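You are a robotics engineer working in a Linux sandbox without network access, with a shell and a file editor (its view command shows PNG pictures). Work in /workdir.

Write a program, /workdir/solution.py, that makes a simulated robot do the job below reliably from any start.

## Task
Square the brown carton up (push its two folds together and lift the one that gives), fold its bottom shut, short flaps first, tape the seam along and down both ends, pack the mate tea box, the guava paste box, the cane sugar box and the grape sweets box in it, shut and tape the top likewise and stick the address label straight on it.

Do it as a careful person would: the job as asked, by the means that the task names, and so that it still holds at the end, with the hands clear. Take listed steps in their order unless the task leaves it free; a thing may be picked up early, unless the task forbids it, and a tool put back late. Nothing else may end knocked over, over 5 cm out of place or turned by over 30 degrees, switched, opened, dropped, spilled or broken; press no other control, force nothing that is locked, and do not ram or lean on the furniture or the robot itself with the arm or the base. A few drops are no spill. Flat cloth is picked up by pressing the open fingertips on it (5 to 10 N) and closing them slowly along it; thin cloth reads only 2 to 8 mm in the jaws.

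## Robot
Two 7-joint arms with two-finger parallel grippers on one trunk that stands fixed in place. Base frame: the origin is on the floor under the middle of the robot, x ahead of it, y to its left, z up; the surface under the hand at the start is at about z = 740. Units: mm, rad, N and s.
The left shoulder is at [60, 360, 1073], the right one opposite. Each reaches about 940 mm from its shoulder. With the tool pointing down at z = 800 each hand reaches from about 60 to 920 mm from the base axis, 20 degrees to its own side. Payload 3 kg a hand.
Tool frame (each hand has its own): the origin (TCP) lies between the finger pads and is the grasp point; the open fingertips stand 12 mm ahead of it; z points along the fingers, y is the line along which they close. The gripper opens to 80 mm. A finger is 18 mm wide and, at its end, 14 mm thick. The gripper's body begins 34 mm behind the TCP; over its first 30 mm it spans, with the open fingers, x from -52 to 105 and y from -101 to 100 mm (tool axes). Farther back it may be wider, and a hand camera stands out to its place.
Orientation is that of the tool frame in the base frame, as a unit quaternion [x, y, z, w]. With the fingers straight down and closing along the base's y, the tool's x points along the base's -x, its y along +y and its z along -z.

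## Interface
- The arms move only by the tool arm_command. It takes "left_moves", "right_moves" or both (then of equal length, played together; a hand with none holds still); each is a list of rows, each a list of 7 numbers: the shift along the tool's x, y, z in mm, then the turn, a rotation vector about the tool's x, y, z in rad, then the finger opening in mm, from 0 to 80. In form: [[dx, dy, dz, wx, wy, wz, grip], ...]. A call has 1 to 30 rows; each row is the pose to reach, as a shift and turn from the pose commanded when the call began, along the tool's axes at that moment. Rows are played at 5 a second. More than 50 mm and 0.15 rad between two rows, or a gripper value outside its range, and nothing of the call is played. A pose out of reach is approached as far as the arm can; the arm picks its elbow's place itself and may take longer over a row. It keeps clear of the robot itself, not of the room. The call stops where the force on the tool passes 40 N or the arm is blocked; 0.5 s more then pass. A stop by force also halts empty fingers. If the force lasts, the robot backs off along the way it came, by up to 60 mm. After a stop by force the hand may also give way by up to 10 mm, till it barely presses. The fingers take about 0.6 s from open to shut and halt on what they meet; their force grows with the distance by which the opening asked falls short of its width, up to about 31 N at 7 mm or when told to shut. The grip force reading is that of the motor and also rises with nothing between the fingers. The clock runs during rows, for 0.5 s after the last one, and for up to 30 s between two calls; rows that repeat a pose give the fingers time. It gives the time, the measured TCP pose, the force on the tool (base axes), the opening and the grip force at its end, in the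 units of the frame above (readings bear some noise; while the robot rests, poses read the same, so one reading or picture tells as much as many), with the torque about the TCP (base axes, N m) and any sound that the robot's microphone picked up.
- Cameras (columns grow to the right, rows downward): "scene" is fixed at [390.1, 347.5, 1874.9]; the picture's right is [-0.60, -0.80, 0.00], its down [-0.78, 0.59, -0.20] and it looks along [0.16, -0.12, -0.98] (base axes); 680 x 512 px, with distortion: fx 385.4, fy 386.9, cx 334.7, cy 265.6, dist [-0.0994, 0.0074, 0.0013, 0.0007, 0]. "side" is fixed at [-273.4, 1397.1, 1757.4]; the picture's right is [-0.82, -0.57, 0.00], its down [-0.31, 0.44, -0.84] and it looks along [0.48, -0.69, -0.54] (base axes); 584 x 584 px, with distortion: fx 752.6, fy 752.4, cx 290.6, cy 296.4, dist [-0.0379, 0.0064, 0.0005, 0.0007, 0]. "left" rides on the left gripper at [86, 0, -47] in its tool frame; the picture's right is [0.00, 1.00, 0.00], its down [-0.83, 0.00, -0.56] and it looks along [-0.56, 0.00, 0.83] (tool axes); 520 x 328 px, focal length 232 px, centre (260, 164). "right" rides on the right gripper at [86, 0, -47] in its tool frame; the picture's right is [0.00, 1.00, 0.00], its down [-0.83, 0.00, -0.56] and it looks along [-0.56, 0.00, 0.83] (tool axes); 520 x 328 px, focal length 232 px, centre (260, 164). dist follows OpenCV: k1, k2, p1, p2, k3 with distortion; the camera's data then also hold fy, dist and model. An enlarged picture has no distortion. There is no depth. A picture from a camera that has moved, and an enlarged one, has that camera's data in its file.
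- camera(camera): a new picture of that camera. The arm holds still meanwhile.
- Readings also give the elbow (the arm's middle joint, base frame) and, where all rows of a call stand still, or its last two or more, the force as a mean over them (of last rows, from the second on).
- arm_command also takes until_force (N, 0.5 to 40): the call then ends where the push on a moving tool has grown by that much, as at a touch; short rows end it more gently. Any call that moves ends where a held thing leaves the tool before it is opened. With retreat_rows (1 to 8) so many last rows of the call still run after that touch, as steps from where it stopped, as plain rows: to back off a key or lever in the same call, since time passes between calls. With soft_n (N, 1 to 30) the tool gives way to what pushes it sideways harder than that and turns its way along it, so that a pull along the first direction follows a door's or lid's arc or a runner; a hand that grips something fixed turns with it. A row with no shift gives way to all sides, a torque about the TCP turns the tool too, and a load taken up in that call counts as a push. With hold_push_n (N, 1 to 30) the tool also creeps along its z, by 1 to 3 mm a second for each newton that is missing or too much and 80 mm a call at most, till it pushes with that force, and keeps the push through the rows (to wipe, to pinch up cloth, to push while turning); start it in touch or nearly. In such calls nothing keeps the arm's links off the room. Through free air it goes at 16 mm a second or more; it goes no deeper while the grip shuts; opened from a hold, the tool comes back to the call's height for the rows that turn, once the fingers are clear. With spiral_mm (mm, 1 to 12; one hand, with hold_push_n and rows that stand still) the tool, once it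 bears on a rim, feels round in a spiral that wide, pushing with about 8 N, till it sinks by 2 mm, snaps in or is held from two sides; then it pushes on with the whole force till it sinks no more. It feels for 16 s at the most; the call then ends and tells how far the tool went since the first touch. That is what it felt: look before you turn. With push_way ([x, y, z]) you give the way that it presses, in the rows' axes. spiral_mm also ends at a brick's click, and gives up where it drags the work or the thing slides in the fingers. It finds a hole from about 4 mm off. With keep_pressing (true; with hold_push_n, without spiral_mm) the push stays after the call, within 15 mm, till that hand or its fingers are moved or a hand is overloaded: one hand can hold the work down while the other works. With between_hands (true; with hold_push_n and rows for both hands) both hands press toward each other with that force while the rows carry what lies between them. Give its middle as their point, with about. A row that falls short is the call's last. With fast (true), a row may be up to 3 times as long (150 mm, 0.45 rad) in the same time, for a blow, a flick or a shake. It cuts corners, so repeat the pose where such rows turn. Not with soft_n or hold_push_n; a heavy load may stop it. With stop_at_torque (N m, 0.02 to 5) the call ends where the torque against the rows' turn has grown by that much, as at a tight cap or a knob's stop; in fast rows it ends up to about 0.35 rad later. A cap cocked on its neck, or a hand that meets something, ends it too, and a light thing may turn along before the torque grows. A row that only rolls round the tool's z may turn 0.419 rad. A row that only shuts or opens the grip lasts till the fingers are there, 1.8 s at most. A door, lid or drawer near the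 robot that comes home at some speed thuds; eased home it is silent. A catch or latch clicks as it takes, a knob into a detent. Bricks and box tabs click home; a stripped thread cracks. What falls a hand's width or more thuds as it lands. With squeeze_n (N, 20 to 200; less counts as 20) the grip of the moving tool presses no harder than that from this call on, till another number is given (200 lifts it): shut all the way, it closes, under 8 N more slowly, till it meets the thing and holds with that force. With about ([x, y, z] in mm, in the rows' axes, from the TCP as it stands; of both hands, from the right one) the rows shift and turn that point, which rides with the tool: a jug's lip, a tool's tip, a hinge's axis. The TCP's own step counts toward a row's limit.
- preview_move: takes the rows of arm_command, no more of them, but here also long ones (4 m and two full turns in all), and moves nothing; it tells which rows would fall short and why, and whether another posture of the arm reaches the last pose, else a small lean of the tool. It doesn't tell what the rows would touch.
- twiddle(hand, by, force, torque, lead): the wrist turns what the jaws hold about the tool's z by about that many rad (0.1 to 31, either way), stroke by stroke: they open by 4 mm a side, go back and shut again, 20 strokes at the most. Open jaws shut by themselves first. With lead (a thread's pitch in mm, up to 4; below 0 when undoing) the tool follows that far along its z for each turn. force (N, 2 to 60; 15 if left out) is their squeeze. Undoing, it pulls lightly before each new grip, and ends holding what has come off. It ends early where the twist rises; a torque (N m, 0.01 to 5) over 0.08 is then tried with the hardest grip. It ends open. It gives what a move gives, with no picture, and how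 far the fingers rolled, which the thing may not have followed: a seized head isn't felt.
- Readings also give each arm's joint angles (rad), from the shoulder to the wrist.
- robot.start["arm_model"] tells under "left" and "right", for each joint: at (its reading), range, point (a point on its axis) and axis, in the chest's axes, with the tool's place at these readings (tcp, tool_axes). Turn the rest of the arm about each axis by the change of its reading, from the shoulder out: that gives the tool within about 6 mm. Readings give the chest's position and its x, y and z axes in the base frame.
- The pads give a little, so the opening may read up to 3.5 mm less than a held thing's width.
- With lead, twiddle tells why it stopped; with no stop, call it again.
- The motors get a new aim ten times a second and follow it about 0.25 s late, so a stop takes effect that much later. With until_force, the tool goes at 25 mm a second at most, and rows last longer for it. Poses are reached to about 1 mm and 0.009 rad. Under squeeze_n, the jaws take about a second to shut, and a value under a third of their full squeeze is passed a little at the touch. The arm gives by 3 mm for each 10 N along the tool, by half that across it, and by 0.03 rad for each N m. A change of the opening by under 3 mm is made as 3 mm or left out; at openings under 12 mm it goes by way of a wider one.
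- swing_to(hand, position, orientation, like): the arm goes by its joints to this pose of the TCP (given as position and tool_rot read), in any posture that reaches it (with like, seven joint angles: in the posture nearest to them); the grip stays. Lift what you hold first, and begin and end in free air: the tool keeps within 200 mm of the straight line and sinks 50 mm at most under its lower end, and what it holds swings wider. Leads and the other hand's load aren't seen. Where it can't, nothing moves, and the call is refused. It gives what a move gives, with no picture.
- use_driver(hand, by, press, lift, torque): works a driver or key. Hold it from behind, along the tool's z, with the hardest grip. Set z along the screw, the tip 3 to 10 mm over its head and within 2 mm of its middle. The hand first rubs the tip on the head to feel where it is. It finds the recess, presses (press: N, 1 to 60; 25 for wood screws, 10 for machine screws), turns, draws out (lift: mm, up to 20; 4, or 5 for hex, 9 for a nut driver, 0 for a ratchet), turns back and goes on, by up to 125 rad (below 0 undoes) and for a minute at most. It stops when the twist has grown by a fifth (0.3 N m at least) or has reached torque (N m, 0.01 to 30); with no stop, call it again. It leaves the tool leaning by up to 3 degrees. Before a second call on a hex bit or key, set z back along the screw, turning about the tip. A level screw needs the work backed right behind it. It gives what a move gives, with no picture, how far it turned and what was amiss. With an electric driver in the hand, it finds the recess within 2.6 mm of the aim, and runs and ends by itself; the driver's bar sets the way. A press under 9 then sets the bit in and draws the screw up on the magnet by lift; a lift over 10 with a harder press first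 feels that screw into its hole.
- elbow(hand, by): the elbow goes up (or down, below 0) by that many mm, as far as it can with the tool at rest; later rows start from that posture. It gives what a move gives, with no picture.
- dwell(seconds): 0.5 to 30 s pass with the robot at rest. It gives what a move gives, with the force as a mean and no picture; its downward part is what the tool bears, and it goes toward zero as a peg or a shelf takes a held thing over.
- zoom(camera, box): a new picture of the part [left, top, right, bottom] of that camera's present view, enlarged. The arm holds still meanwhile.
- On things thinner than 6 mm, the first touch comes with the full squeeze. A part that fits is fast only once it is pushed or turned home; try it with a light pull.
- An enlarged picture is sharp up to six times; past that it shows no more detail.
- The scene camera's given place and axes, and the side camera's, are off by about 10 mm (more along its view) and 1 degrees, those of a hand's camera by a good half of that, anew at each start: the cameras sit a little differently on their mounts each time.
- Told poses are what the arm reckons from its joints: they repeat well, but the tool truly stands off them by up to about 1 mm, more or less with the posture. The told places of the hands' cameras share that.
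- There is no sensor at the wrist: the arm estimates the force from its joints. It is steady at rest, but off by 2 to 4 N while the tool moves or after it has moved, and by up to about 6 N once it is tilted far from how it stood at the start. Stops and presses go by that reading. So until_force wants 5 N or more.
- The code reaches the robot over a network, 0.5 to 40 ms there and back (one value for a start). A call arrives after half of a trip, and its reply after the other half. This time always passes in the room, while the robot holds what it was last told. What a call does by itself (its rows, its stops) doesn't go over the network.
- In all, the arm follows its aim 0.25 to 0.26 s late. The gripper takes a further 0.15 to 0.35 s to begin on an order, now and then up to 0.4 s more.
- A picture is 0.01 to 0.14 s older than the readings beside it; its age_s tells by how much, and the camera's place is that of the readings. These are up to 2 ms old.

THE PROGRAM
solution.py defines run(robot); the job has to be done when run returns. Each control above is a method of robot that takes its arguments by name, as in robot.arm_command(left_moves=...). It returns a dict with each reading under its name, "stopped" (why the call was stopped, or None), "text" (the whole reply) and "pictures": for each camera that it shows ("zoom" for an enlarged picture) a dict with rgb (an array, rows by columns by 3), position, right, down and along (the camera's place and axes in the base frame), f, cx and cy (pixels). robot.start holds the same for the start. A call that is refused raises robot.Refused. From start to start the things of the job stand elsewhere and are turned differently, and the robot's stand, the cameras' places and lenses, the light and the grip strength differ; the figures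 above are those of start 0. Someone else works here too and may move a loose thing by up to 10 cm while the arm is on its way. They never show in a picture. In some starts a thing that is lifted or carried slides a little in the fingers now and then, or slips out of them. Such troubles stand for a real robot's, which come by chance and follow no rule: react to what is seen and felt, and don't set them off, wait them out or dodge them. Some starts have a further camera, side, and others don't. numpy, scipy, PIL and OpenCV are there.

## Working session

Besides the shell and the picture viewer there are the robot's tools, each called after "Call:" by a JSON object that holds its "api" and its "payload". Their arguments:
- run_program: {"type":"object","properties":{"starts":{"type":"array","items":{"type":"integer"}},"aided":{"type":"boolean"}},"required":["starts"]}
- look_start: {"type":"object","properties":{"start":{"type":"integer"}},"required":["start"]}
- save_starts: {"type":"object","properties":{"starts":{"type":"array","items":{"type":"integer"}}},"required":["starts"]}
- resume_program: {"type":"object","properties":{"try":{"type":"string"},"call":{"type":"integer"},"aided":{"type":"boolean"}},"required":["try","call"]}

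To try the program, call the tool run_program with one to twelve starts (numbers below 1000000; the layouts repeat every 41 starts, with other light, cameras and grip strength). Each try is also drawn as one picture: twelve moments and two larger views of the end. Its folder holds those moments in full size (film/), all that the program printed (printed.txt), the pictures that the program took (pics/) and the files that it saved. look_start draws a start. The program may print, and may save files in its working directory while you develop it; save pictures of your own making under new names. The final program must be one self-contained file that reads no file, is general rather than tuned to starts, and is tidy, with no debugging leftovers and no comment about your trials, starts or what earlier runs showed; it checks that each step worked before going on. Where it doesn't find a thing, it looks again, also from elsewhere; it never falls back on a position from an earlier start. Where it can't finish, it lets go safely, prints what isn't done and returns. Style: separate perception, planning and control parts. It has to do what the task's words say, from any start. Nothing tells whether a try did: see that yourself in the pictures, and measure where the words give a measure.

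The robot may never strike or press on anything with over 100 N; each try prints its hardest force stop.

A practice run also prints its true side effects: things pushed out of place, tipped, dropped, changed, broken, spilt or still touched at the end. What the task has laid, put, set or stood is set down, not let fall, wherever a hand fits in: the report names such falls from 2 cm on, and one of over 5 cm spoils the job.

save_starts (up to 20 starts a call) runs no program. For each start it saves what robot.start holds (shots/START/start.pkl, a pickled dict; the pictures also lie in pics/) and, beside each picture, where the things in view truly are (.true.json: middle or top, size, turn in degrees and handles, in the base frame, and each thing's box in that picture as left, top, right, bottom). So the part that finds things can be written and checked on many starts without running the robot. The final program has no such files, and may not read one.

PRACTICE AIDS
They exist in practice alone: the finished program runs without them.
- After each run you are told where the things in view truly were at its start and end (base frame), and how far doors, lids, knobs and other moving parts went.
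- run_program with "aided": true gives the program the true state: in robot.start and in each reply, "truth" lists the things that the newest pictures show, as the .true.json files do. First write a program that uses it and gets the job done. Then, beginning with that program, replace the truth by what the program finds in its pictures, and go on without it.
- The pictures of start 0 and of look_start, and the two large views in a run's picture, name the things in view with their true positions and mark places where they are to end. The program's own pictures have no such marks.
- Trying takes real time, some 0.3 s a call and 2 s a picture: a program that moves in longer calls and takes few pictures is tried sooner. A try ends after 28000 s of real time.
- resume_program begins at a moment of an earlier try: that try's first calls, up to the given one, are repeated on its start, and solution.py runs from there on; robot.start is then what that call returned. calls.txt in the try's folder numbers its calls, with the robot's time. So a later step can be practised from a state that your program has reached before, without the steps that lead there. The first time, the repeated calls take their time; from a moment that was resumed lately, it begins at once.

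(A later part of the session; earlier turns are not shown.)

```bash
cd /workdir; cat src/60_job.py
```

```text
# ======================================================================== the job

def expect(condition, otherwise):
    if not condition:
        raise Setback(otherwise)


def together(stages):
    """Turn a list of poses for both hands into a path for each hand."""
    return {hand: [stage[hand] for stage in stages] for hand in stages[0]}


def both(opening):
    return dict.fromkeys(HANDS, opening)


@contextmanager
def on_setback(undo):
    """Undo a piece of work that fails, before the failure is passed on."""
    try:
        yield
    except Setback:
        undo()
        raise


class Job:
    """The steps of the job. Each looks first, acts, and checks what it has done."""

    def __init__(self, robot):
        self.arms, self.room = Arms(robot), Room()
        self.mover = Mover(self.arms, self.room)
        self.lenses = {hand: Lens() for hand in HANDS}
        self.carton = self.spot = None
        self.doubts = {}

    def steps(self):
        closing = lambda end: [(f'shutting the {end}', self.shut), (f'taping the {end}', self.tape)]
        return [('finding the things', self.survey), ('squaring the carton', self.square),
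                ('standing the carton on its top', self.stand_up), *closing('bottom'),
                ('laying the carton down', self.tip_over), ('standing the carton on its bottom', self.stand_up),
                ('opening the top', self.spread), *[(f'packing the {name}', partial(self.pack, name)) for name in BOXES],
                *closing('top'), ('sticking the label on', self.label)]

    # ---- looking

    def look(self, *hands):
        return [View(*self.arms.picture(hand), self.arms.width(hand), self.lenses[hand]) for hand in hands]

    def look_from(self, poses):
        self.mover.travel({hand: [pose] for hand, pose in poses.items()}, dict.fromkeys(poses, 80))
        return self.look(*poses)

    def seek(self, what, finder, place, hands=HANDS):
        """Look at a place until a finder finds its thing, from other sides if need be."""
        views = []
        for dx, dy, dz in ((0, 0, 0), (60, -50, 30), (-60, 50, 60)):
            x, y = np.clip(place[0] + dx, 520, 720), place[1] + dy
            views += self.look_from({hand: watching(hand, x, y, self.mover.height + dz) for hand in hands})
            found = finder(views)
            if found is not None:
                return found
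        raise Setback(f'the {what} is not to be seen')

    def see_carton(self, *guesses, hands=HANDS):
        guesses = guesses or (self.carton,)
        self.mover.height = max(Mover.CRUISE, max(outline(guess.shape(), 2)[:, 2].max() for guess in guesses) + 165)
        self.carton = self.seek('carton', lambda views: find_carton(views, *guesses), guesses[0].frame[:2, 3], hands)
        return self.carton

    def confirm(self, name, expected, found, fit):
        """Object to a thing that is not where the hands expect it, unless a second look has found it there again."""
        doubted = self.doubts.pop(name, None)
        if fit.support > 0.4 and apart(found, expected)[0] < 6:
            return True
        if doubted is None or apart(doubted, expected)[0] > 4:
            self.doubts[name] = expected
            raise Setback(f'the {name} seems to have been moved')
        return False

    def confirm_carton(self, *hands):
        """A last look from close by."""
        carton, found = fit_carton(self.look(*hands), self.carton, (8, 5, 3))
        self.confirm('carton', self.carton.frame, carton.frame, found)

    def confirm_thing(self, name, hand, colour, shape):
        """A last look from close by; returns how the hand's aim has to be corrected."""
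        expected = self.room.things[name]
        pose, found = locate(self.look(hand), colour, shape, expected[2, 3], place_of(expected), (20, 14, 8, 5, 3, 3))
        if self.confirm(name, expected, pose, found):
            self.room.things[name] = pose
        return self.room.things[name] @ inverse(expected)

    def survey(self):
        self.mover.rise(*HANDS)
        views = []
        for poses in zip(*map(survey_poses, HANDS)):
            self.arms.move(dict(zip(HANDS, poses)), 240, 41, both(80), settle=1)
            views += self.look(*HANDS)
        for lens in self.lenses.values():
            learn_colour_cast([view for view in views if view.lens is lens])
        expect(learn_mounts(views, list(self.lenses.values())) > 60, 'the views share too little to check the cameras')
        self.carton = find_flat_carton(views) or self.seek('carton', find_flat_carton, (620, 0))
        finders = {name: (partial(find_box, name=name), (650, 250)) for name in BOXES}
        finders.update(gun=(find_gun, (650, -200)), label=(find_label, (620, -300)))
        for name, (finder, place) in finders.items():
            pose = finder(views)
            self.room.things[name] = self.seek(name, finder, place) if pose is None else pose
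        self.room.top, self.room.relief = map_table(views, self.room.shapes() + self.carton.shape(), Room.CELL)
        self.spot = plan_spot(self.room)

    # ---- the carton

    def square(self):
        arms = self.arms
        plan = plan_squaring(self.see_carton(), self.room)
        if plan.clearance(self.room) < 0:
            self.drag(plan_drag(self.carton, self.room))
            plan = plan_squaring(self.see_carton(), self.room)
        self.mover.travel({hand: plan.path(hand) for hand in HANDS}, both(plan.OPENING))
        self.confirm_carton(*HANDS)
        arms.move(plan.hover(0), speed=40, settle=1)
        rest = arms.force(plan.leading) - arms.force(plan.trailing)

        def correction(wanted):
            line = unit(arms.aim[plan.leading][:3, 3] - arms.aim[plan.trailing][:3, 3])
            return 0.45 * (wanted - (arms.force(plan.leading) - arms.force(plan.trailing) - rest) @ line / 2)

        press = 0.0
        for _ in range(8):
            press += min(correction(31), 5.5)
            arms.move(plan.poses(*plan.BEGINNING, press), speed=20, settle=1)
            if correction(31) < 0.7:
                break
        expect(press < 24, 'the fingers have missed the folds')
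        for *stage, push in plan.STAGES:
            press += np.clip(correction(push), -6, 2) if push else 0
            arms.move(plan.poses(*stage, press), speed=60, settle=1)
        arms.wait(5)
        arms.move(together([plan.poses(*stage, press) for stage in plan.RETURN]), speed=60)
        arms.move(together(plan.leaving(press)), speed=40)
        expect(self.see_carton(plan.result()).skew > -25, 'the carton has not stayed open')

    def drag(self, shift):
        """Slide the flat carton under the fingertips of one hand."""
        hand = 'left' if self.carton.frame[1, 3] > 0 else 'right'
        over = fingertips(pointing_down(90 * SIDE[hand]), (*self.carton.frame[:2, 3], TABLE + 16))
        self.mover.travel({hand: [raised(over, 40), shifted(over, shift)]}, {hand: 80})
        self.confirm_carton(hand)
        self.arms.move({hand: over})
        self.arms.move({hand: at_height(over, TABLE + TIP + 2 * BOARD - 3.5)}, speed=15, settle=1)
        self.arms.move({hand: shifted(self.arms.aim[hand], shift)}, speed=40)
        self.arms.move({hand: raised(self.arms.aim[hand], 30)}, speed=60)
        self.carton = self.carton.moved(*shift)

    def stand_up(self):
        arms = self.arms
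        plan = plan_stand_up(self.carton, self.spot, self.room, self.mover.models)
        hand, ready = plan.hand, backed(plan.grasp, 55)
        self.mover.park(*(other for other in HANDS if other != hand))
        self.mover.travel({hand: [ready, plan.grasp] + plan.path}, {hand: 50})
        self.confirm_carton(hand)
        arms.move({hand: plan.grasp}, speed=60, settle=1)
        arms.grip({hand: 0}, squeeze_n=200)
        arms.move({hand: plan.path[:-1]}, speed=90, spin=25)
        arms.move({hand: plan.path[-1]}, speed=25, settle=1)
        arms.grip({hand: 30}, settle=2)
        arms.move({hand: backed(arms.aim[hand], 50)}, speed=100)
        expect(self.see_carton(plan.goal, self.carton).standing, 'the carton is not standing')

    def shut(self):
        self.fold_short_flaps()
        self.fold_long_flaps()

    def fold_short_flaps(self):
        arms, carton = self.arms, self.carton
        first = min(*carton.flaps[2:], 0)
        folding = [short_flap_poses(carton, angle) for angle in (first, *range(15, 151, 15))]
        ready = short_flap_poses(carton, first, 25)
        self.mover.travel(together([ready] + folding[::3]), both(0))
        self.confirm_carton(*HANDS)
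        arms.move(together([short_flap_poses(carton, first, 4)]), speed=60)
        arms.move(together(folding), speed=32)
        arms.wait(10)
        arms.move(together(folding[:5:-1] + [short_flap_poses(carton, 78, 25)]), speed=45)
        self.see_carton(replace(carton, skew=0.0, flaps=(*carton.flaps[:2], 88, 88)))

    def fold_long_flaps(self):
        arms, carton = self.arms, self.carton
        first = min(*carton.flaps[:2], 0) - 1
        angles = [first, *(angle for angle in (-40, -25, -10) if angle > first), 10, 20, 30, 50, 70, 88]
        folding = [long_flap_poses(carton, angle) for angle in angles]
        self.mover.travel(together([long_flap_poses(carton, first, 10)] + folding[::2]), both(80))
        self.confirm_carton(*HANDS)
        jammed = arms.move(together(folding), speed=35, until_force=20)['stopped']
        if not jammed:
            arms.wait(4)
            arms.move(together([long_flap_poses(carton, 60, 4), long_flap_poses(carton, 30, 8)]), speed=70)
        expect(not jammed, 'the long flaps do not go down over the short ones')
        self.see_carton(replace(carton, flaps=(50, 50, 90, 90)))

    def hold_carton(self, along, lean):
        """Press both long flaps down with the left hand."""
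        poses = [holding_pose(self.carton, along, lean, height) for height in (62, 4, -3)]
        self.mover.travel({'left': poses}, {'left': HOLDING_OPENING})
        self.arms.move({'left': poses[1]}, speed=40)
        self.arms.move({'left': poses[2]}, speed=15, settle=1)

    def release_carton(self):
        self.arms.move({'left': raised(self.arms.aim['left'], 70)}, speed=60)
        self.mover.park('left')

    def tape(self):
        self.hold_carton(60, 25)
        self.see_carton(replace(self.carton, flaps=SHUT), hands=['right'])
        grasp = self.take_gun()
        try:
            self.lay_tape()
        finally:
            self.put_back('right', grasp, 50)
        expect(min(self.see_carton().flaps[:2]) > 75, 'the tape does not hold the flaps')

    def take_gun(self):
        arms, things = self.arms, self.room.things
        things['gun'] = self.seek('tape gun', find_gun, things['gun'][:2, 3] + (60, 60), ['right'])
        grasp = gun_grasp(things['gun'], self.room, self.carton.shape())
        self.mover.travel({'right': [backed(grasp, 45), grasp]}, {'right': 50})
        grasp = self.confirm_thing('gun', 'right', 'red', gun_red_shape()) @ grasp
        arms.move({'right': [backed(grasp, 40), grasp]}, speed=40, settle=1)
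        arms.grip({'right': 0}, squeeze_n=200)
        arms.move({'right': raised(grasp, 40)}, speed=50, settle=1)
        expect(abs(arms.width('right') - GUN_HANDLE_WIDTH) < 4, 'the tape gun is not in the hand')
        return grasp

    def put_back(self, hand, grasp, opening):
        """Set a thing down where it was taken, if the hand still holds it."""
        arms = self.arms
        if arms.opening[hand] == 0 and arms.width(hand) > 10:
            self.mover.travel({hand: [raised(grasp, 25)]})
            arms.move({hand: raised(grasp, -1)}, speed=25, until_force=8)
            arms.grip({hand: opening}, settle=2)
            arms.move({hand: backed(arms.aim[hand], 50)}, speed=100)

    def lay_tape(self):
        """One strip: up the right end, along the seam and down the left end."""
        arms, end = self.arms, HALF_LONG
        self.mover.height = self.carton.crease + 275
        poses = lambda *stations: [taping_pose(self.carton, *station) for station in stations]
        roll = lambda *stations, speed=30: arms.move({'right': poses(*stations)}, speed=speed, spin=30, settle=1)
        self.mover.travel({'right': poses((-end - 25, 35, 0), (-end - 20, -52, 32), (-end, 17, 15), (end - 9, 8, -20),
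                                          (end + 16, 6, -75), (end + 2, -52, -75))})
        roll((-end - 25, -20, 15), (-end - 20, -52, 32), speed=80)
        roll((-end - 2, -52, 32), speed=15)
        roll((-end - 1, -35, 32), (-end + 1, -9, 32))
        roll((-end - 13, -7, 32), (-end - 12, 11, 25), (-end - 4, 17, 15), (-end + 8, 17, 5))
        roll((-end + 8, 8, 0), speed=15)
        roll((-end + 70, 8, 5))
        self.release_carton()
        roll((5, 8, -5), (55, 8, -10), (end - 9, 8, -20), speed=35)
        roll((end - 6, 11, -45), (end - 4, 14, -60), (end + 10, 14, -68), (end + 16, 6, -75), (end + 17, -14, -75))
        self.hold_carton(0, 0)
        roll((end + 2, -14, -75), speed=15)
        roll((end + 2, -52, -75))
        roll((end + 18, -52, -72))
        self.release_carton()
        roll((end + 30, -30, -60), (end + 30, 70, -50), (0, 90, -20), (-200, 90, 0), speed=200)

    def tip_over(self):
        arms = self.arms
        plan = Tipping(self.carton)
        frames, start = plan.frames(), self.carton.frame
        path = [plan.hands(pose, -6) for pose in frames]
        self.mover.travel(together([plan.hands(start, 50)] + path[::3] + [plan.hands(frames[-1], 40)]), both(plan.OPENING))
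        self.confirm_carton(*HANDS)
        arms.move(plan.hands(start, 6), speed=80)
        arms.move(plan.hands(start, -6), speed=15, settle=1)
        arms.move(together(path[:-1]), speed=70, spin=25)
        arms.move(path[-1], speed=20, settle=1)
        arms.move(together([plan.hands(frames[-1], 8), plan.hands(frames[-1], 40)]), speed=50)
        expect(not self.see_carton(plan.goal, replace(self.carton)).standing, 'the carton is still upside down')

    def spread(self):
        arms, carton = self.arms, self.carton
        bending = [spreading_poses(carton, angle) for angle in (0, 20, 40, 60, 80, 92)]
        ready = spreading_poses(carton, 0, 10)
        self.mover.travel(together([{hand: raised(pose, 50) for hand, pose in ready.items()}] + bending[::2]), both(80))
        self.confirm_carton(*HANDS)
        arms.move(ready, speed=50)
        arms.move(together(bending), speed=40)
        arms.wait(8)
        arms.move(together(bending[:1:-1] + [spreading_poses(carton, 30)]), speed=60)
        expect(max(self.see_carton(replace(carton, flaps=(-52, -52, 0, 0))).flaps[:2]) < -35, 'the flaps do not stay open')

    # ---- the boxes

    def pack(self, name):
        grasp = self.take_box(name)
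        with on_setback(lambda: self.put_back('left', grasp, 80)):
            self.put_in(name, grasp)
        side = PACKING_SIDES[list(BOXES).index(name)]
        if side:
            self.nudge(side)
        self.arms.move({'left': inside_pose(self.carton, 0, self.carton.crease - 6)}, speed=50)
        self.see_carton()

    def take_box(self, name):
        arms, room, size = self.arms, self.room, BOXES[name][1]
        room.things[name] = self.seek(name, partial(find_box, name=name), room.things[name][:2, 3] - (0, 90), ['left'])
        grasp = choose_box_grasp(name, room, self.carton, self.mover.models['left'])
        self.mover.travel({'left': [raised(grasp, 55), grasp]}, {'left': 80})
        grasp = self.confirm_thing(name, 'left', 'other', [block(size)]) @ grasp
        arms.move({'left': [raised(grasp, 40), grasp]}, speed=40, settle=1)
        arms.grip({'left': 0}, settle=5, squeeze_n=20)
        with on_setback(lambda: arms.grip({'left': 80})):
            expect(abs(arms.width('left') - size[1]) < 6, f'the {name} is not in the hand')
        return grasp

    def put_in(self, name, grasp):
        arms = self.arms
        path = packing_path(self.carton, name, inverse(grasp) @ self.room.things[name])
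        self.mover.travel({'left': path}, more=self.carton.shape())
        arms.move({'left': path[1]})
        arms.move({'left': path[2:]}, speed=25, spin=18, until_force=7)
        expect(arms.pose('left')[2, 3] < path[-1][2, 3] + 15, f'the {name} does not go down into the carton')
        arms.grip({'left': BOXES[name][1][1] + 6})
        del self.room.things[name]
        arms.move({'left': raised(arms.aim['left'], 40)}, speed=40)

    def nudge(self, side):
        """Slide the box just put in to its end of the carton."""
        arms, path = self.arms, nudging_path(self.carton, side)
        arms.move({'left': path[0]}, speed=40, spin=25)
        arms.move({'left': path[1]}, speed=40, spin=20, opening={'left': 0}, settle=2)
        arms.move({'left': path[2:]}, speed=25, spin=18, until_force=12)
        if apart(arms.pose('left'), path[-1])[0] < 8:
            for opening in (25, 45, 66, 40):
                arms.grip({'left': opening}, settle=0)

    # ---- the label

    def label(self):
        arms, things = self.arms, self.room.things
        things['label'] = self.seek('label', find_label, things['label'][:2, 3] + (20, 110), ['right'])
        camera = max((1, -1), key=lambda side: self.mover.models['right'].best_track(
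            peeling_path(things['label'], side) + laying_path(self.carton, side), self.room)[0])
        peeling, path = peeling_path(things['label'], camera), laying_path(self.carton, camera)
        self.mover.park('left')
        self.mover.travel({'right': peeling + path}, {'right': LABEL_OPENING})
        peeling = in_frame(self.confirm_thing('label', 'right', 'white', [block(LABEL)]), peeling)
        arms.move({'right': peeling[1]})
        arms.move({'right': peeling[2:4]}, speed=25, settle=1)
        arms.grip({'right': 0}, settle=4)
        arms.move({'right': peeling[4:]}, speed=35)
        self.mover.travel({'right': path})
        self.hold_carton(88, 25)
        arms.move({'right': path[1:3]}, speed=100, settle=5)
        arms.move({'right': path[3:]}, speed=25, settle=1)
        arms.grip({'right': 20})
        arms.move({'right': shifted(path[-1], self.carton.ground[:3, :3] @ (0, -45, 0))}, speed=25)
        arms.move({'right': raised(arms.aim['right'], 50)}, speed=60)
        self.release_carton()
        self.see_carton()
        presses = [self.carton.ground @ fingertips(pointing_down(-90), LABEL_PLACE + (0, y, self.carton.crease + 2))
                   for y in (38, 0, -38)]
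        self.mover.travel({'right': [raised(presses[0], 30)]}, {'right': 20})
        for press in presses:
            arms.move({'right': [raised(press, 15), raised(press, -3), raised(press, 15)]}, speed=25)
        self.see_carton()

    def let_go(self):
        for hand in HANDS:
            self.arms.move({hand: raised(self.arms.aim[hand], 40)}, speed=40)


def run(robot):
    job = Job(robot)
    steps = job.steps()
    for index, (name, step) in enumerate(steps):
        for _ in range(3):
            try:
                step()
                break
            except Setback as setback:
                print(f'{name}: {setback}')
                job.let_go()
        else:
            print('Not done:', ', '.join(name for name, _ in steps[index:]))
            return
    job.mover.park(*HANDS)
    print('Done.')
```

```bash
cd /workdir; cat src/00_head.py src/10_geometry.py src/20_shapes.py
```

```text
"""Square a flat carton, tape its bottom, pack four boxes, tape its top and label it.

The file has five parts: geometry and shapes, perception, planning, control and the job.
Lengths are in mm, angles in degrees unless they are joint angles, forces in N.
A pose or frame is a 4 x 4 matrix in the robot's base frame.
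"""
import itertools
from contextlib import contextmanager
from dataclasses import dataclass, field, replace
from functools import partial

import cv2
import numpy as np
from scipy.optimize import least_squares
from scipy.spatial.transform import Rotation

HANDS = ('left', 'right')
SIDE = {'left': 1, 'right': -1}
TABLE = 740.0


class Setback(Exception):
    """A step did not have the effect that it should have."""


# ======================================================================== geometry

X, Y, Z = np.eye(3)


def vec(*values):
    return np.array(values, float)


def unit(v):
    return np.asarray(v, float) / np.linalg.norm(v)


def sin(degrees):
    return np.sin(np.radians(degrees))


def cos(degrees):
    return np.cos(np.radians(degrees))


def wrap(degrees, period=360.0):
    return (degrees + period / 2) % period - period / 2


def azimuth(v):
    return np.degrees(np.arctan2(v[1], v[0]))


def turn(axis, degrees):
    """Rotation matrix about a unit axis."""
    return cv2.Rodrigues(np.asarray(axis, float) * np.radians(degrees))[0]


def frame(rotation=None, origin=(0, 0, 0)):
    m = np.eye(4)
    if rotation is not None:
        m[:3, :3] = rotation
    m[:3, 3] = origin
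    return m


def planar(x, y, yaw, z=0.0):
    return frame(turn(Z, yaw), (x, y, z))


def yaw_of(pose):
    return azimuth(pose[:3, 0])


def inverse(pose):
    return frame(pose[:3, :3].T, -pose[:3, :3].T @ pose[:3, 3])


def carry(pose, points):
    """Points given in a frame, expressed in that frame's parent."""
    return np.asarray(points, float) @ pose[:3, :3].T + pose[:3, 3]


def shifted(pose, by):
    return frame(pose[:3, :3], pose[:3, 3] + by)


def raised(pose, by):
    return shifted(pose, by * Z)


def at_height(pose, z):
    return raised(pose, z - pose[2, 3])


def backed(pose, by):
    """A tool pose drawn back along its fingers."""
    return shifted(pose, -by * pose[:3, 2])


def rotation_vector(matrix):
    return Rotation.from_matrix(matrix).as_rotvec()


def blend(a, b, share):
    step = rotation_vector(a[:3, :3].T @ b[:3, :3]) * share
    return frame(a[:3, :3] @ cv2.Rodrigues(step)[0], a[:3, 3] + (b[:3, 3] - a[:3, 3]) * share)


def apart(a, b):
    """Distance and angle between two poses."""
    angle = np.linalg.norm(rotation_vector(a[:3, :3].T @ b[:3, :3]))
    return np.linalg.norm(a[:3, 3] - b[:3, 3]), np.degrees(angle)


def grid(xs, ys, zs):
    return np.array(list(itertools.product(xs, ys, zs)), float)


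def corners(size):
    return grid(*[(-s / 2, s / 2) for s in size])


def pointing_down(heading, lean=0.0, roll=0.0):
    """Tool orientation with the fingers down and the camera toward `heading`.

    `lean` tips the hand's top toward the camera's side, `roll` tips it to the left of that side.
    """
    return turn(Z, heading) @ turn(Y, lean) @ turn(X, 180 - roll)


# ======================================================================== shapes
# A shape is a list of convex prisms, each an array of its lower and its upper ring of corners.

BOARD = 3.6                      # thickness of the carton's board
LONG, SHORT = 220.0, 150.0       # inner length and width of the carton
DEPTH = 121.0                    # between the creases of the long flaps
STEP = 4.0                       # the short flaps are creased this much deeper
FLAP = 76.0
HALF_LONG, HALF_SHORT = LONG / 2 + BOARD, SHORT / 2 + BOARD

BOXES = {                        # colour and size, in the order of packing
    'mate tea box': ('green', (100.0, 56.0, 38.0)),
    'guava paste box': ('red', (95.0, 54.0, 34.0)),
    'cane sugar box': ('yellow', (90.0, 52.0, 30.0)),
    'grape sweets box': ('purple', (95.0, 50.0, 32.0)),
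}

# The tape gun's frame: x from the middle of the handle toward the roller, y toward the roll.
GUN_HEIGHT = 58.0
GUN_ROLLER = vec(235, -33, 0)
GUN_ROLL = vec(129.5, 26, 0)
GUN_HANDLE_WIDTH = 22.0

# The label's frame: x from its free end toward the feeder.
LABEL = (114.0, 76.0, 0.4)
LABEL_HEIGHT = 75.0

TIP = 10.0                       # from the tool's origin to the fingertips
FINGER = vec(18, 14)             # width and thickness at the tip


def block(size, centre=(0, 0, 0)):
    ring = vec((-1, -1, 0), (1, -1, 0), (1, 1, 0), (-1, 1, 0))
    return np.stack([ring - Z, ring + Z]) * np.asarray(size) / 2 + centre


def span(x, y, z):
    """A block between two limits along each axis."""
    limits = vec(x, y, z)
    return block(np.ptp(limits, axis=1), limits.mean(axis=1))


def drum(radius, height, centre, sides=16):
    angles = np.arange(sides) * 360 / sides
    ring = radius * np.c_[cos(angles), sin(angles), np.zeros(sides)]
    return np.stack([ring - Z * height / 2, ring + Z * height / 2]) + centre


def placed(pose, shape):
    return [carry(pose, prism) for prism in shape]


def edge_points(prism, count):
    """Points along all edges of a prism, as an array of edges by points."""
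    lower, upper = prism
    starts = np.concatenate([lower, upper, lower])
    ends = np.concatenate([np.roll(lower, 1, 0), np.roll(upper, 1, 0), upper])
    return starts[:, None] + (ends - starts)[:, None] * np.linspace(0, 1, count)[:, None]


def outline(shape, count=5):
    return np.concatenate([edge_points(prism, count).reshape(-1, 3) for prism in shape])


def gun_shape():
    return [span((-60, 70), (-11, 11), (-15, 15)), drum(55, 50, GUN_ROLL),
            span((70, 247), (-46, 0), (-GUN_HEIGHT / 2, GUN_HEIGHT / 2))]


def gun_red_shape():
    return [span((-60, 71), (-11, 11), (-14, 14)), drum(37, 1, GUN_ROLL + 27 * Z, 24)]


def feeder_shape():
    return [span((-34, 86), (-59, 59), (-LABEL_HEIGHT, 0)), block(LABEL)]


def finger_shape(opening):
    """Both fingers, in the tool's frame."""
    inner = opening / 2
    prisms = []
    for side in (1, -1):
        ring = vec((-9, 0, 0), (9, 0, 0), (9, side, 0), (-9, side, 0))
        prisms.append(np.stack([ring * (1, 14, 1) + (0, side * inner, TIP),
                                ring * (1.2, 26, 1) + (0, side * inner, -34)]))
    return prisms


def hand_body_shape():
    """The gripper's body, its plug, its camera and the wrist, in the tool's frame."""
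    return [span((-20, 20), (-102, 102), (-100, -34)), span((-55, -20), (-17, 17), (-88, -50)),
            span((20, 112), (-17, 17), (-90, -55)), drum(48, 150, (0, 0, -175), 8)]


@dataclass
class Carton:
    """The squared carton.

    Its frame lies in its middle, with y along the long walls and z toward the end being worked on.
    Flaps are listed for the sides +x, -x, +y and -y: 0 is in line with the wall, 90 is shut.
    """
    frame: np.ndarray
    skew: float = 0.0
    flaps: tuple = (0, 0, 0, 0)
    other_flaps: tuple = (0, 0, 0, 0)

    def shape(self):
        slant = vec(cos(self.skew), sin(self.skew), 0)
        sides = [(SHORT / 2 * slant, Y, LONG, DEPTH / 2), (-SHORT / 2 * slant, -Y, LONG, DEPTH / 2),
                 (LONG / 2 * Y, -slant, SHORT, DEPTH / 2 - STEP), (-LONG / 2 * Y, slant, SHORT, DEPTH / 2 - STEP)]
        prisms = []
        for (middle, along, length, reach), flap, other in zip(sides, self.flaps, self.other_flaps):
            wall = frame(np.c_[np.cross(along, Z), along, Z], middle)
            prisms.append(carry(wall, span((0, BOARD), (-length / 2, length / 2), (-reach, reach))))
            for end, angle in ((1, flap), (-1, other)):
                hinge = wall @ frame(turn(Y, -end * angle), (BOARD / 2, 0, end * reach))
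                prisms.append(carry(hinge, block((BOARD, length - 4, FLAP), (0, 0, end * FLAP / 2))))
        return placed(self.frame, prisms)

    def moved(self, dx, dy, yaw):
        pose = frame(turn(Z, yaw) @ self.frame[:3, :3], self.frame[:3, 3] + (dx, dy, 0))
        return replace(self, frame=pose)

    @property
    def standing(self):
        return self.frame[2, 2] > 0.7

    @property
    def ground(self):
        """A level frame on the floor under the carton, with y along the long walls."""
        return planar(*self.frame[:2, 3], azimuth(self.frame[:3, 1]) - 90)

    @property
    def crease(self):
        """For a standing carton: the height of the upper long flaps' creases."""
        return self.frame[2, 3] + DEPTH / 2


OPEN, SHUT = (0, 0, 0, 0), (90, 90, 90, 90)
FLAT = -88.0                     # the skew of the flat carton


def standing_carton(x, y, yaw, shut_below, flaps=OPEN):
    height = TABLE + DEPTH / 2 + (BOARD / 2 if shut_below else FLAP)
    return Carton(planar(x, y, yaw, height), 0.0, flaps, SHUT if shut_below else OPEN)


def lying_carton(x, y, yaw, skew=0.0, shut_behind=False):
    """The carton on a long wall; `yaw` is the way from the worked end to the other one."""
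    pose = planar(x, y, yaw, TABLE + SHORT / 2 * cos(skew) + BOARD) @ frame(turn(Y, -90))
    return Carton(pose, skew, OPEN, SHUT if shut_behind else OPEN)
```

```bash
cd /workdir; cat src/40_planning.py src/50_control.py src/52_mover.py
```

```text
# ======================================================================== planning

def distance_to(shape, points):
    """A lower bound of each point's distance from a shape; negative inside it."""
    nearest = np.full(len(points), np.inf)
    for lower, upper in shape:
        axis, sides = upper[0] - lower[0], np.roll(lower, -1, 0) - lower
        normals = np.vstack([np.cross(sides, axis), axis, -axis])
        anchors = np.vstack([lower, upper[0], lower[0]])
        normals *= np.sign(np.sum(normals * (anchors - (lower + upper).mean(0) / 2), 1))[:, None]
        normals /= np.linalg.norm(normals, axis=1)[:, None]
        nearest = np.minimum(nearest, np.max(points @ normals.T - np.sum(normals * anchors, 1), axis=1))
    return nearest


def hand_points(poses, opening):
    points = np.vstack([outline(finger_shape(opening), 4), outline(hand_body_shape(), 7)])
    return np.vstack([carry(pose, points) for pose in poses])


class Room:
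    """The table and what stands on it, the carton aside."""

    CELL = 5.0

    def __init__(self):
        self.things = {}
        self.top = self.relief = None

    def shape(self, name):
        own = gun_shape() if name == 'gun' else feeder_shape() if name == 'label' else [block(BOXES[name][1])]
        return placed(self.things[name], own)

    def shapes(self, without=()):
        return [prism for name in self.things if name not in without for prism in self.shape(name)]

    def _cells(self, image, points):
        return lookup(image.astype(np.float32), (points[:, 1::-1] - AREA[::-1, 0]) / self.CELL)

    def on_table(self, points):
        return self._cells(self.top, points) > 0.5

    def gaps(self, points, without=(), more=()):
        gaps = distance_to(self.shapes(without) + list(more), points)
        if self.relief is not None:
            relief = self._cells(cv2.dilate(self.relief, np.ones((3, 3))), points)
            gaps = np.minimum(gaps, np.where(relief > 1, 0.6 * (points[:, 2] - TABLE - relief), np.inf))
        return gaps

    def clearance(self, points, without=(), more=()):
        return self.gaps(points, without, more).min()


def densified(poses, step=70.0, angle=25.0):
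    dense = [poses[0]]
    for a, b in zip(poses, poses[1:]):
        count = int(np.max(apart(a, b) / vec(step, angle))) + 1
        dense += [blend(a, b, (i + 1) / count) for i in range(count)]
    return dense


class Arm:
    """The kinematics of one arm."""

    # Postures to begin a search from: fingers down, toward the other hand, and ahead in two ways.
    SEEDS = ((0.2, 0.3, 0, 1.9, 0, 1), (0.4, 0.4, -0.3, 2.1, 1.4, 1.3),
             (1.1, 0.6, 0, 2.1, -2, 1.4), (0.4, 0, 0.1, 2.5, -2.6, 1))

    def __init__(self, model, chest, side):
        self.side = side
        self.at, self.limits = np.array(model['at']), np.array(model['range'])
        self.points = carry(chest, model['point'])
        self.axes = np.array([chest[:3, :3] @ unit(axis) for axis in model['axis']])
        self.tool = chest @ frame(Rotation.from_matrix(np.transpose(model['tool_axes'])).as_matrix(), model['tcp'])

    def forward(self, joints):
        """The tool's pose, and each joint's axis and a point on it."""
        rotation, offset = np.eye(3), np.zeros(3)
        axes, points = np.empty((2, 7, 3))
        for i, angle in enumerate(joints - self.at):
            axes[i], points[i] = rotation @ self.axes[i], rotation @ self.points[i] + offset
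            rotation = rotation @ cv2.Rodrigues(self.axes[i] * angle)[0]
            offset = points[i] - rotation @ self.points[i]
        return frame(rotation, offset) @ self.tool, axes, points

    def solve(self, goal, joints):
        """Joint angles near the given ones that reach a pose, or None."""
        middle, half = self.limits.mean(1), np.ptp(self.limits, axis=1) / 2
        for step in range(50):
            tool, axes, points = self.forward(joints)
            error = np.r_[(goal[:3, 3] - tool[:3, 3]) / 300, cv2.Rodrigues(goal[:3, :3] @ tool[:3, :3].T)[0].ravel()]
            if step > 3 and np.abs(error).max() < 0.003:
                return joints
            jacobian = np.vstack([np.cross(axes, tool[:3, 3] - points).T / 300, axes.T])
            used = (joints - middle) / half
            freedom = jacobian.T * np.clip(8 * (1 - np.abs(used)), 0.03, 1)[:, None]
            undo = freedom @ np.linalg.inv(jacobian @ freedom + 5e-4 * np.eye(6))
            ease = -0.12 * used ** 7 * (step < 25)
            change = undo @ (error - jacobian @ ease) + ease
            joints = np.clip(joints + change * min(1, 0.4 / (np.abs(change).max() + 1e-9)), *self.limits.T)
        return None

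    def follow(self, poses, joints):
        """The joint angles along a path, or None if the arm cannot stay on it."""
        track = []
        for pose in densified(poses):
            joints = self.solve(pose, joints)
            if joints is None or track and np.abs(joints - track[-1]).max() > 1.2:
                return None
            track.append(joints)
        return np.array(track)

    def comfort(self, track, room, more=()):
        """High when the joints keep off their ends, the elbow is up and out and the links are clear."""
        if track is None:
            return -np.inf
        spare = min((track - self.limits[:, 0]).min(), (self.limits[:, 1] - track).min(), track[:, 3].min() - 0.5)
        points = np.array([self.forward(joints)[2] for joints in track])
        elbow, wrist, last = points[:, 3], points[:, 5], points[:, 6]
        links = np.vstack([elbow, (elbow + wrist) / 2, wrist, last])
        gap = min(room.clearance(links, more=more), links[:, 2].min() - TABLE) - 55
        return (min(spare, 0.3) + min(gap, 25) / 100 + (elbow[:, 2].min() - 1300) / 2000
                + min((self.side * elbow[:, 1]).min() - 250, 0) / 2000)

    def best_track(self, poses, room, more=()):
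        """The most comfortable way to follow a path: its comfort and its joint angles."""
        starts = []
        for seed, roll in itertools.product(self.SEEDS, (-2.4, -0.8, 0.8)):
            joints = self.solve(poses[0], vec(*seed, roll))
            if joints is not None and all(np.abs(joints - other).max() > 0.5 for other in starts):
                starts.append(joints)
        tracks = [self.follow(poses, joints) for joints in starts] + [None]
        return max(((self.comfort(track, room, more), track) for track in tracks), key=lambda pair: pair[0])


def fingertips(rotation, point):
    """The tool pose that has the middle of its fingertips at a point."""
    return frame(rotation, point - TIP * rotation[:, 2])


def touching(rotation, point, normal, opening, gap=0.0):
    """The tool pose whose fingertips stand over a point and, with their nearest corner, at its plane."""
    half = opening / 2 + FINGER[1]
    nearest = np.min(corners((FINGER[0], 2 * half, 0)) @ rotation.T @ normal)
    return fingertips(rotation, point + normal * (gap - nearest))


def in_frame(base, poses):
    return [base @ pose for pose in poses]


def watching(hand, x, y, z):
    """A pose from which a hand's camera looks at a place from that hand's own side."""
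    return frame(pointing_down(90 * SIDE[hand], -4), (x - 20, y + 190 * SIDE[hand], z))


def survey_poses(hand):
    stations = ((540, 340, 180, -10), (600, 400, 90, -15), (640, 300, 20, -20), (600, 320, 90, -40), (580, 200, 90, -4))
    return [frame(pointing_down(SIDE[hand] * heading, lean), (x, SIDE[hand] * y, 1130)) for x, y, heading, lean in stations]


# ======================================================================== control

class Arms:
    """Moves the two arms and keeps track of what they were told and what they report."""

    ROWS_PER_SECOND = 5
    ROWS_PER_CALL = 30

    def __init__(self, robot):
        self.robot = robot
        self.readings = robot.start
        self.sounds = []
        self.aim = {hand: self.pose(hand) for hand in HANDS}
        self.opening = {hand: float(np.clip(self.width(hand), 0, 80)) for hand in HANDS}

    def call(self, control, **arguments):
        reply = getattr(self.robot, control)(**arguments)
        if 'left_position' in reply:
            self.readings = reply
        self.sounds += [line for line in reply['text'].splitlines() if line.startswith('heard')]
        return reply

    def pose(self, hand):
        rotation = Rotation.from_quat(self.readings[hand + '_tool_rot']).as_matrix()
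        return frame(rotation, self.readings[hand + '_position'])

    def force(self, hand):
        return np.array(self.readings[hand + '_contact_force'])

    def width(self, hand):
        return self.readings[hand + '_grip_width']

    def joints(self, hand):
        return np.array(self.readings[hand + '_joint angles'])

    def picture(self, hand):
        """A picture from a hand's camera, with the pose of that hand."""
        return self.call('camera', camera=hand)['pictures'][hand], self.pose(hand)

    def wait(self, seconds):
        self.call('dwell', seconds=seconds)

    def move(self, paths, speed=150.0, spin=35.0, opening=None, settle=0, **options):
        """Play poses through together; `paths` maps hands to a pose or to equally long lists.

        Raises Setback if a force stops the move (unless it was asked to) or a hand falls short.
        """
        self.opening.update(opening or {})
        rows = self._rows(paths, speed, spin, settle)
        count = len(next(iter(rows.values())))
        for part in np.array_split(np.arange(count), -(-count // self.ROWS_PER_CALL)):
            moves = {hand + '_moves': [self._row(hand, poses[i]) for i in part] for hand, poses in rows.items()}
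            reply = self.call('arm_command', **moves, **options)
            short = [hand for hand, poses in rows.items() if self._fell_short(hand, poses[part[-1]], reply)]
            for hand, poses in rows.items():
                self.aim[hand] = self.pose(hand) if reply['stopped'] or hand in short else poses[part[-1]]
            if reply['stopped'] and 'until_force' in options:
                return reply
            if reply['stopped'] or short:
                raise Setback(reply['stopped'] or f'the {short[0]} hand fell short of its aim')
        return reply

    def grip(self, openings, settle=3, **options):
        self.move({hand: self.aim[hand] for hand in openings}, opening=openings, settle=settle, **options)

    def can_follow(self, paths):
        """Whether the arms, from their present postures, reach all poses of their paths."""
        for hand, path in paths.items():
            rows = [self._row(hand, pose) for pose in path]
            text = self.call('preview_move', **{hand + '_moves': rows})['text']
            if 'fall short' in text and 'other arm' not in text:
                return False
        return True

    def swing(self, hand, pose, posture):
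        """Go to a pose by the joints, through free air."""
        try:
            reply = self.call('swing_to', hand=hand, position=pose[:3, 3].tolist(), like=posture.tolist(),
                              orientation=Rotation.from_matrix(pose[:3, :3]).as_quat().tolist())
        except self.robot.Refused as refusal:
            raise Setback(f'the {hand} arm cannot swing there: {refusal}')
        self.aim[hand] = self.pose(hand) if reply['stopped'] else pose
        if reply['stopped']:
            raise Setback(reply['stopped'])

    def _rows(self, paths, speed, spin, settle):
        paths = {hand: [path] if isinstance(path, np.ndarray) else list(path) for hand, path in paths.items()}
        per_row = vec(min(speed, 240), min(spin, 41)) / self.ROWS_PER_SECOND
        rows = {hand: [] for hand in paths}
        last = dict(self.aim)
        for goals in zip(*paths.values()):
            goals = dict(zip(paths, goals))
            count = max(1, int(np.ceil(max(np.max(apart(last[hand], goals[hand]) / per_row) for hand in goals))))
            for hand, goal in goals.items():
                rows[hand] += [blend(last[hand], goal, (i + 1) / count) for i in range(count)]
            last = goals
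        return {hand: poses + poses[-1:] * settle for hand, poses in rows.items()}

    def _row(self, hand, pose):
        step = inverse(self.aim[hand]) @ pose
        return [*step[:3, 3].tolist(), *rotation_vector(step[:3, :3]).tolist(), float(self.opening[hand])]

    def _fell_short(self, hand, goal, reply):
        distance, angle = apart(self.pose(hand), goal)
        if 'out of reach' in reply['text']:
            return distance > 5 or angle > 2
        return distance > 18 or angle > 8


class Mover:
    """Takes the hands from one piece of work to the next, high over the table."""

    CRUISE = 1130.0

    def __init__(self, arms, room):
        self.arms, self.room = arms, room
        start = arms.robot.start
        chest = frame(np.transpose(start['chest axes']), start['chest position'])
        self.models = {hand: Arm(start['arm_model'][hand], chest, SIDE[hand]) for hand in HANDS}
        self.height = self.CRUISE

    def aloft(self, hand, pose, joints):
        """A pose lifted to cruising height, and drawn toward the shoulder if it is out of reach there."""
        model = self.models[hand]
        high = at_height(pose, max(self.height + 60 * abs(pose[2, 1]), pose[2, 3]))
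        for _ in range(8):
            track = model.follow([pose, high], joints)
            if track is not None and track[-1, 3] > min(0.75, joints[3] - 0.05):
                return high, track[-1]
            high = shifted(high, 30 * unit((model.points[0] - high[:3, 3]) * (1, 1, 0)))
        return raised(pose, 100), joints

    def rise(self, *hands):
        paths = {}
        for hand in hands:
            pose = self.arms.aim[hand]
            high, _ = self.aloft(hand, pose, self.arms.joints(hand))
            if apart(pose, high)[0] > 5:
                paths[hand] = [raised(pose, (high[2, 3] - pose[2, 3]) / 2), high]
        if paths:
            self.arms.move(paths, speed=240)

    def travel(self, paths, opening=None, more=()):
        """Bring hands to the first poses of their paths, in postures that can follow those paths."""
        self.rise(*paths)
        straight, descents = {}, {}
        for hand, path in paths.items():
            model = self.models[hand]
            comfort, track = model.best_track(path, self.room, more)
            if track is None:
                raise Setback(f'the work is out of the {hand} arm\'s reach')
            high, posture = self.aloft(hand, path[0], track[0])
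            across = model.follow([self.arms.aim[hand], high], self.arms.joints(hand))
            if (model.comfort(across, self.room) > 0.2
                    and model.comfort(model.follow([high] + path, across[-1]), self.room, more) > comfort - 0.15
                    and self.arms.can_follow({hand: [high] + path})):
                straight[hand] = high
            else:
                self.arms.swing(hand, high, posture)
            descents[hand] = [raised(path[0], (high[2, 3] - path[0][2, 3]) / 2), path[0]]
        if straight or opening:
            self.arms.move({hand: straight.get(hand, self.arms.aim[hand]) for hand in paths}, 240, 41, opening)
        if any(apart(self.arms.aim[hand], path[0])[0] > 1 for hand, path in paths.items()):
            self.arms.move(descents, speed=200)

    def park(self, *hands):
        self.travel({hand: [frame(pointing_down(90 * SIDE[hand]), (440, 570 * SIDE[hand], self.height))] for hand in hands})
```

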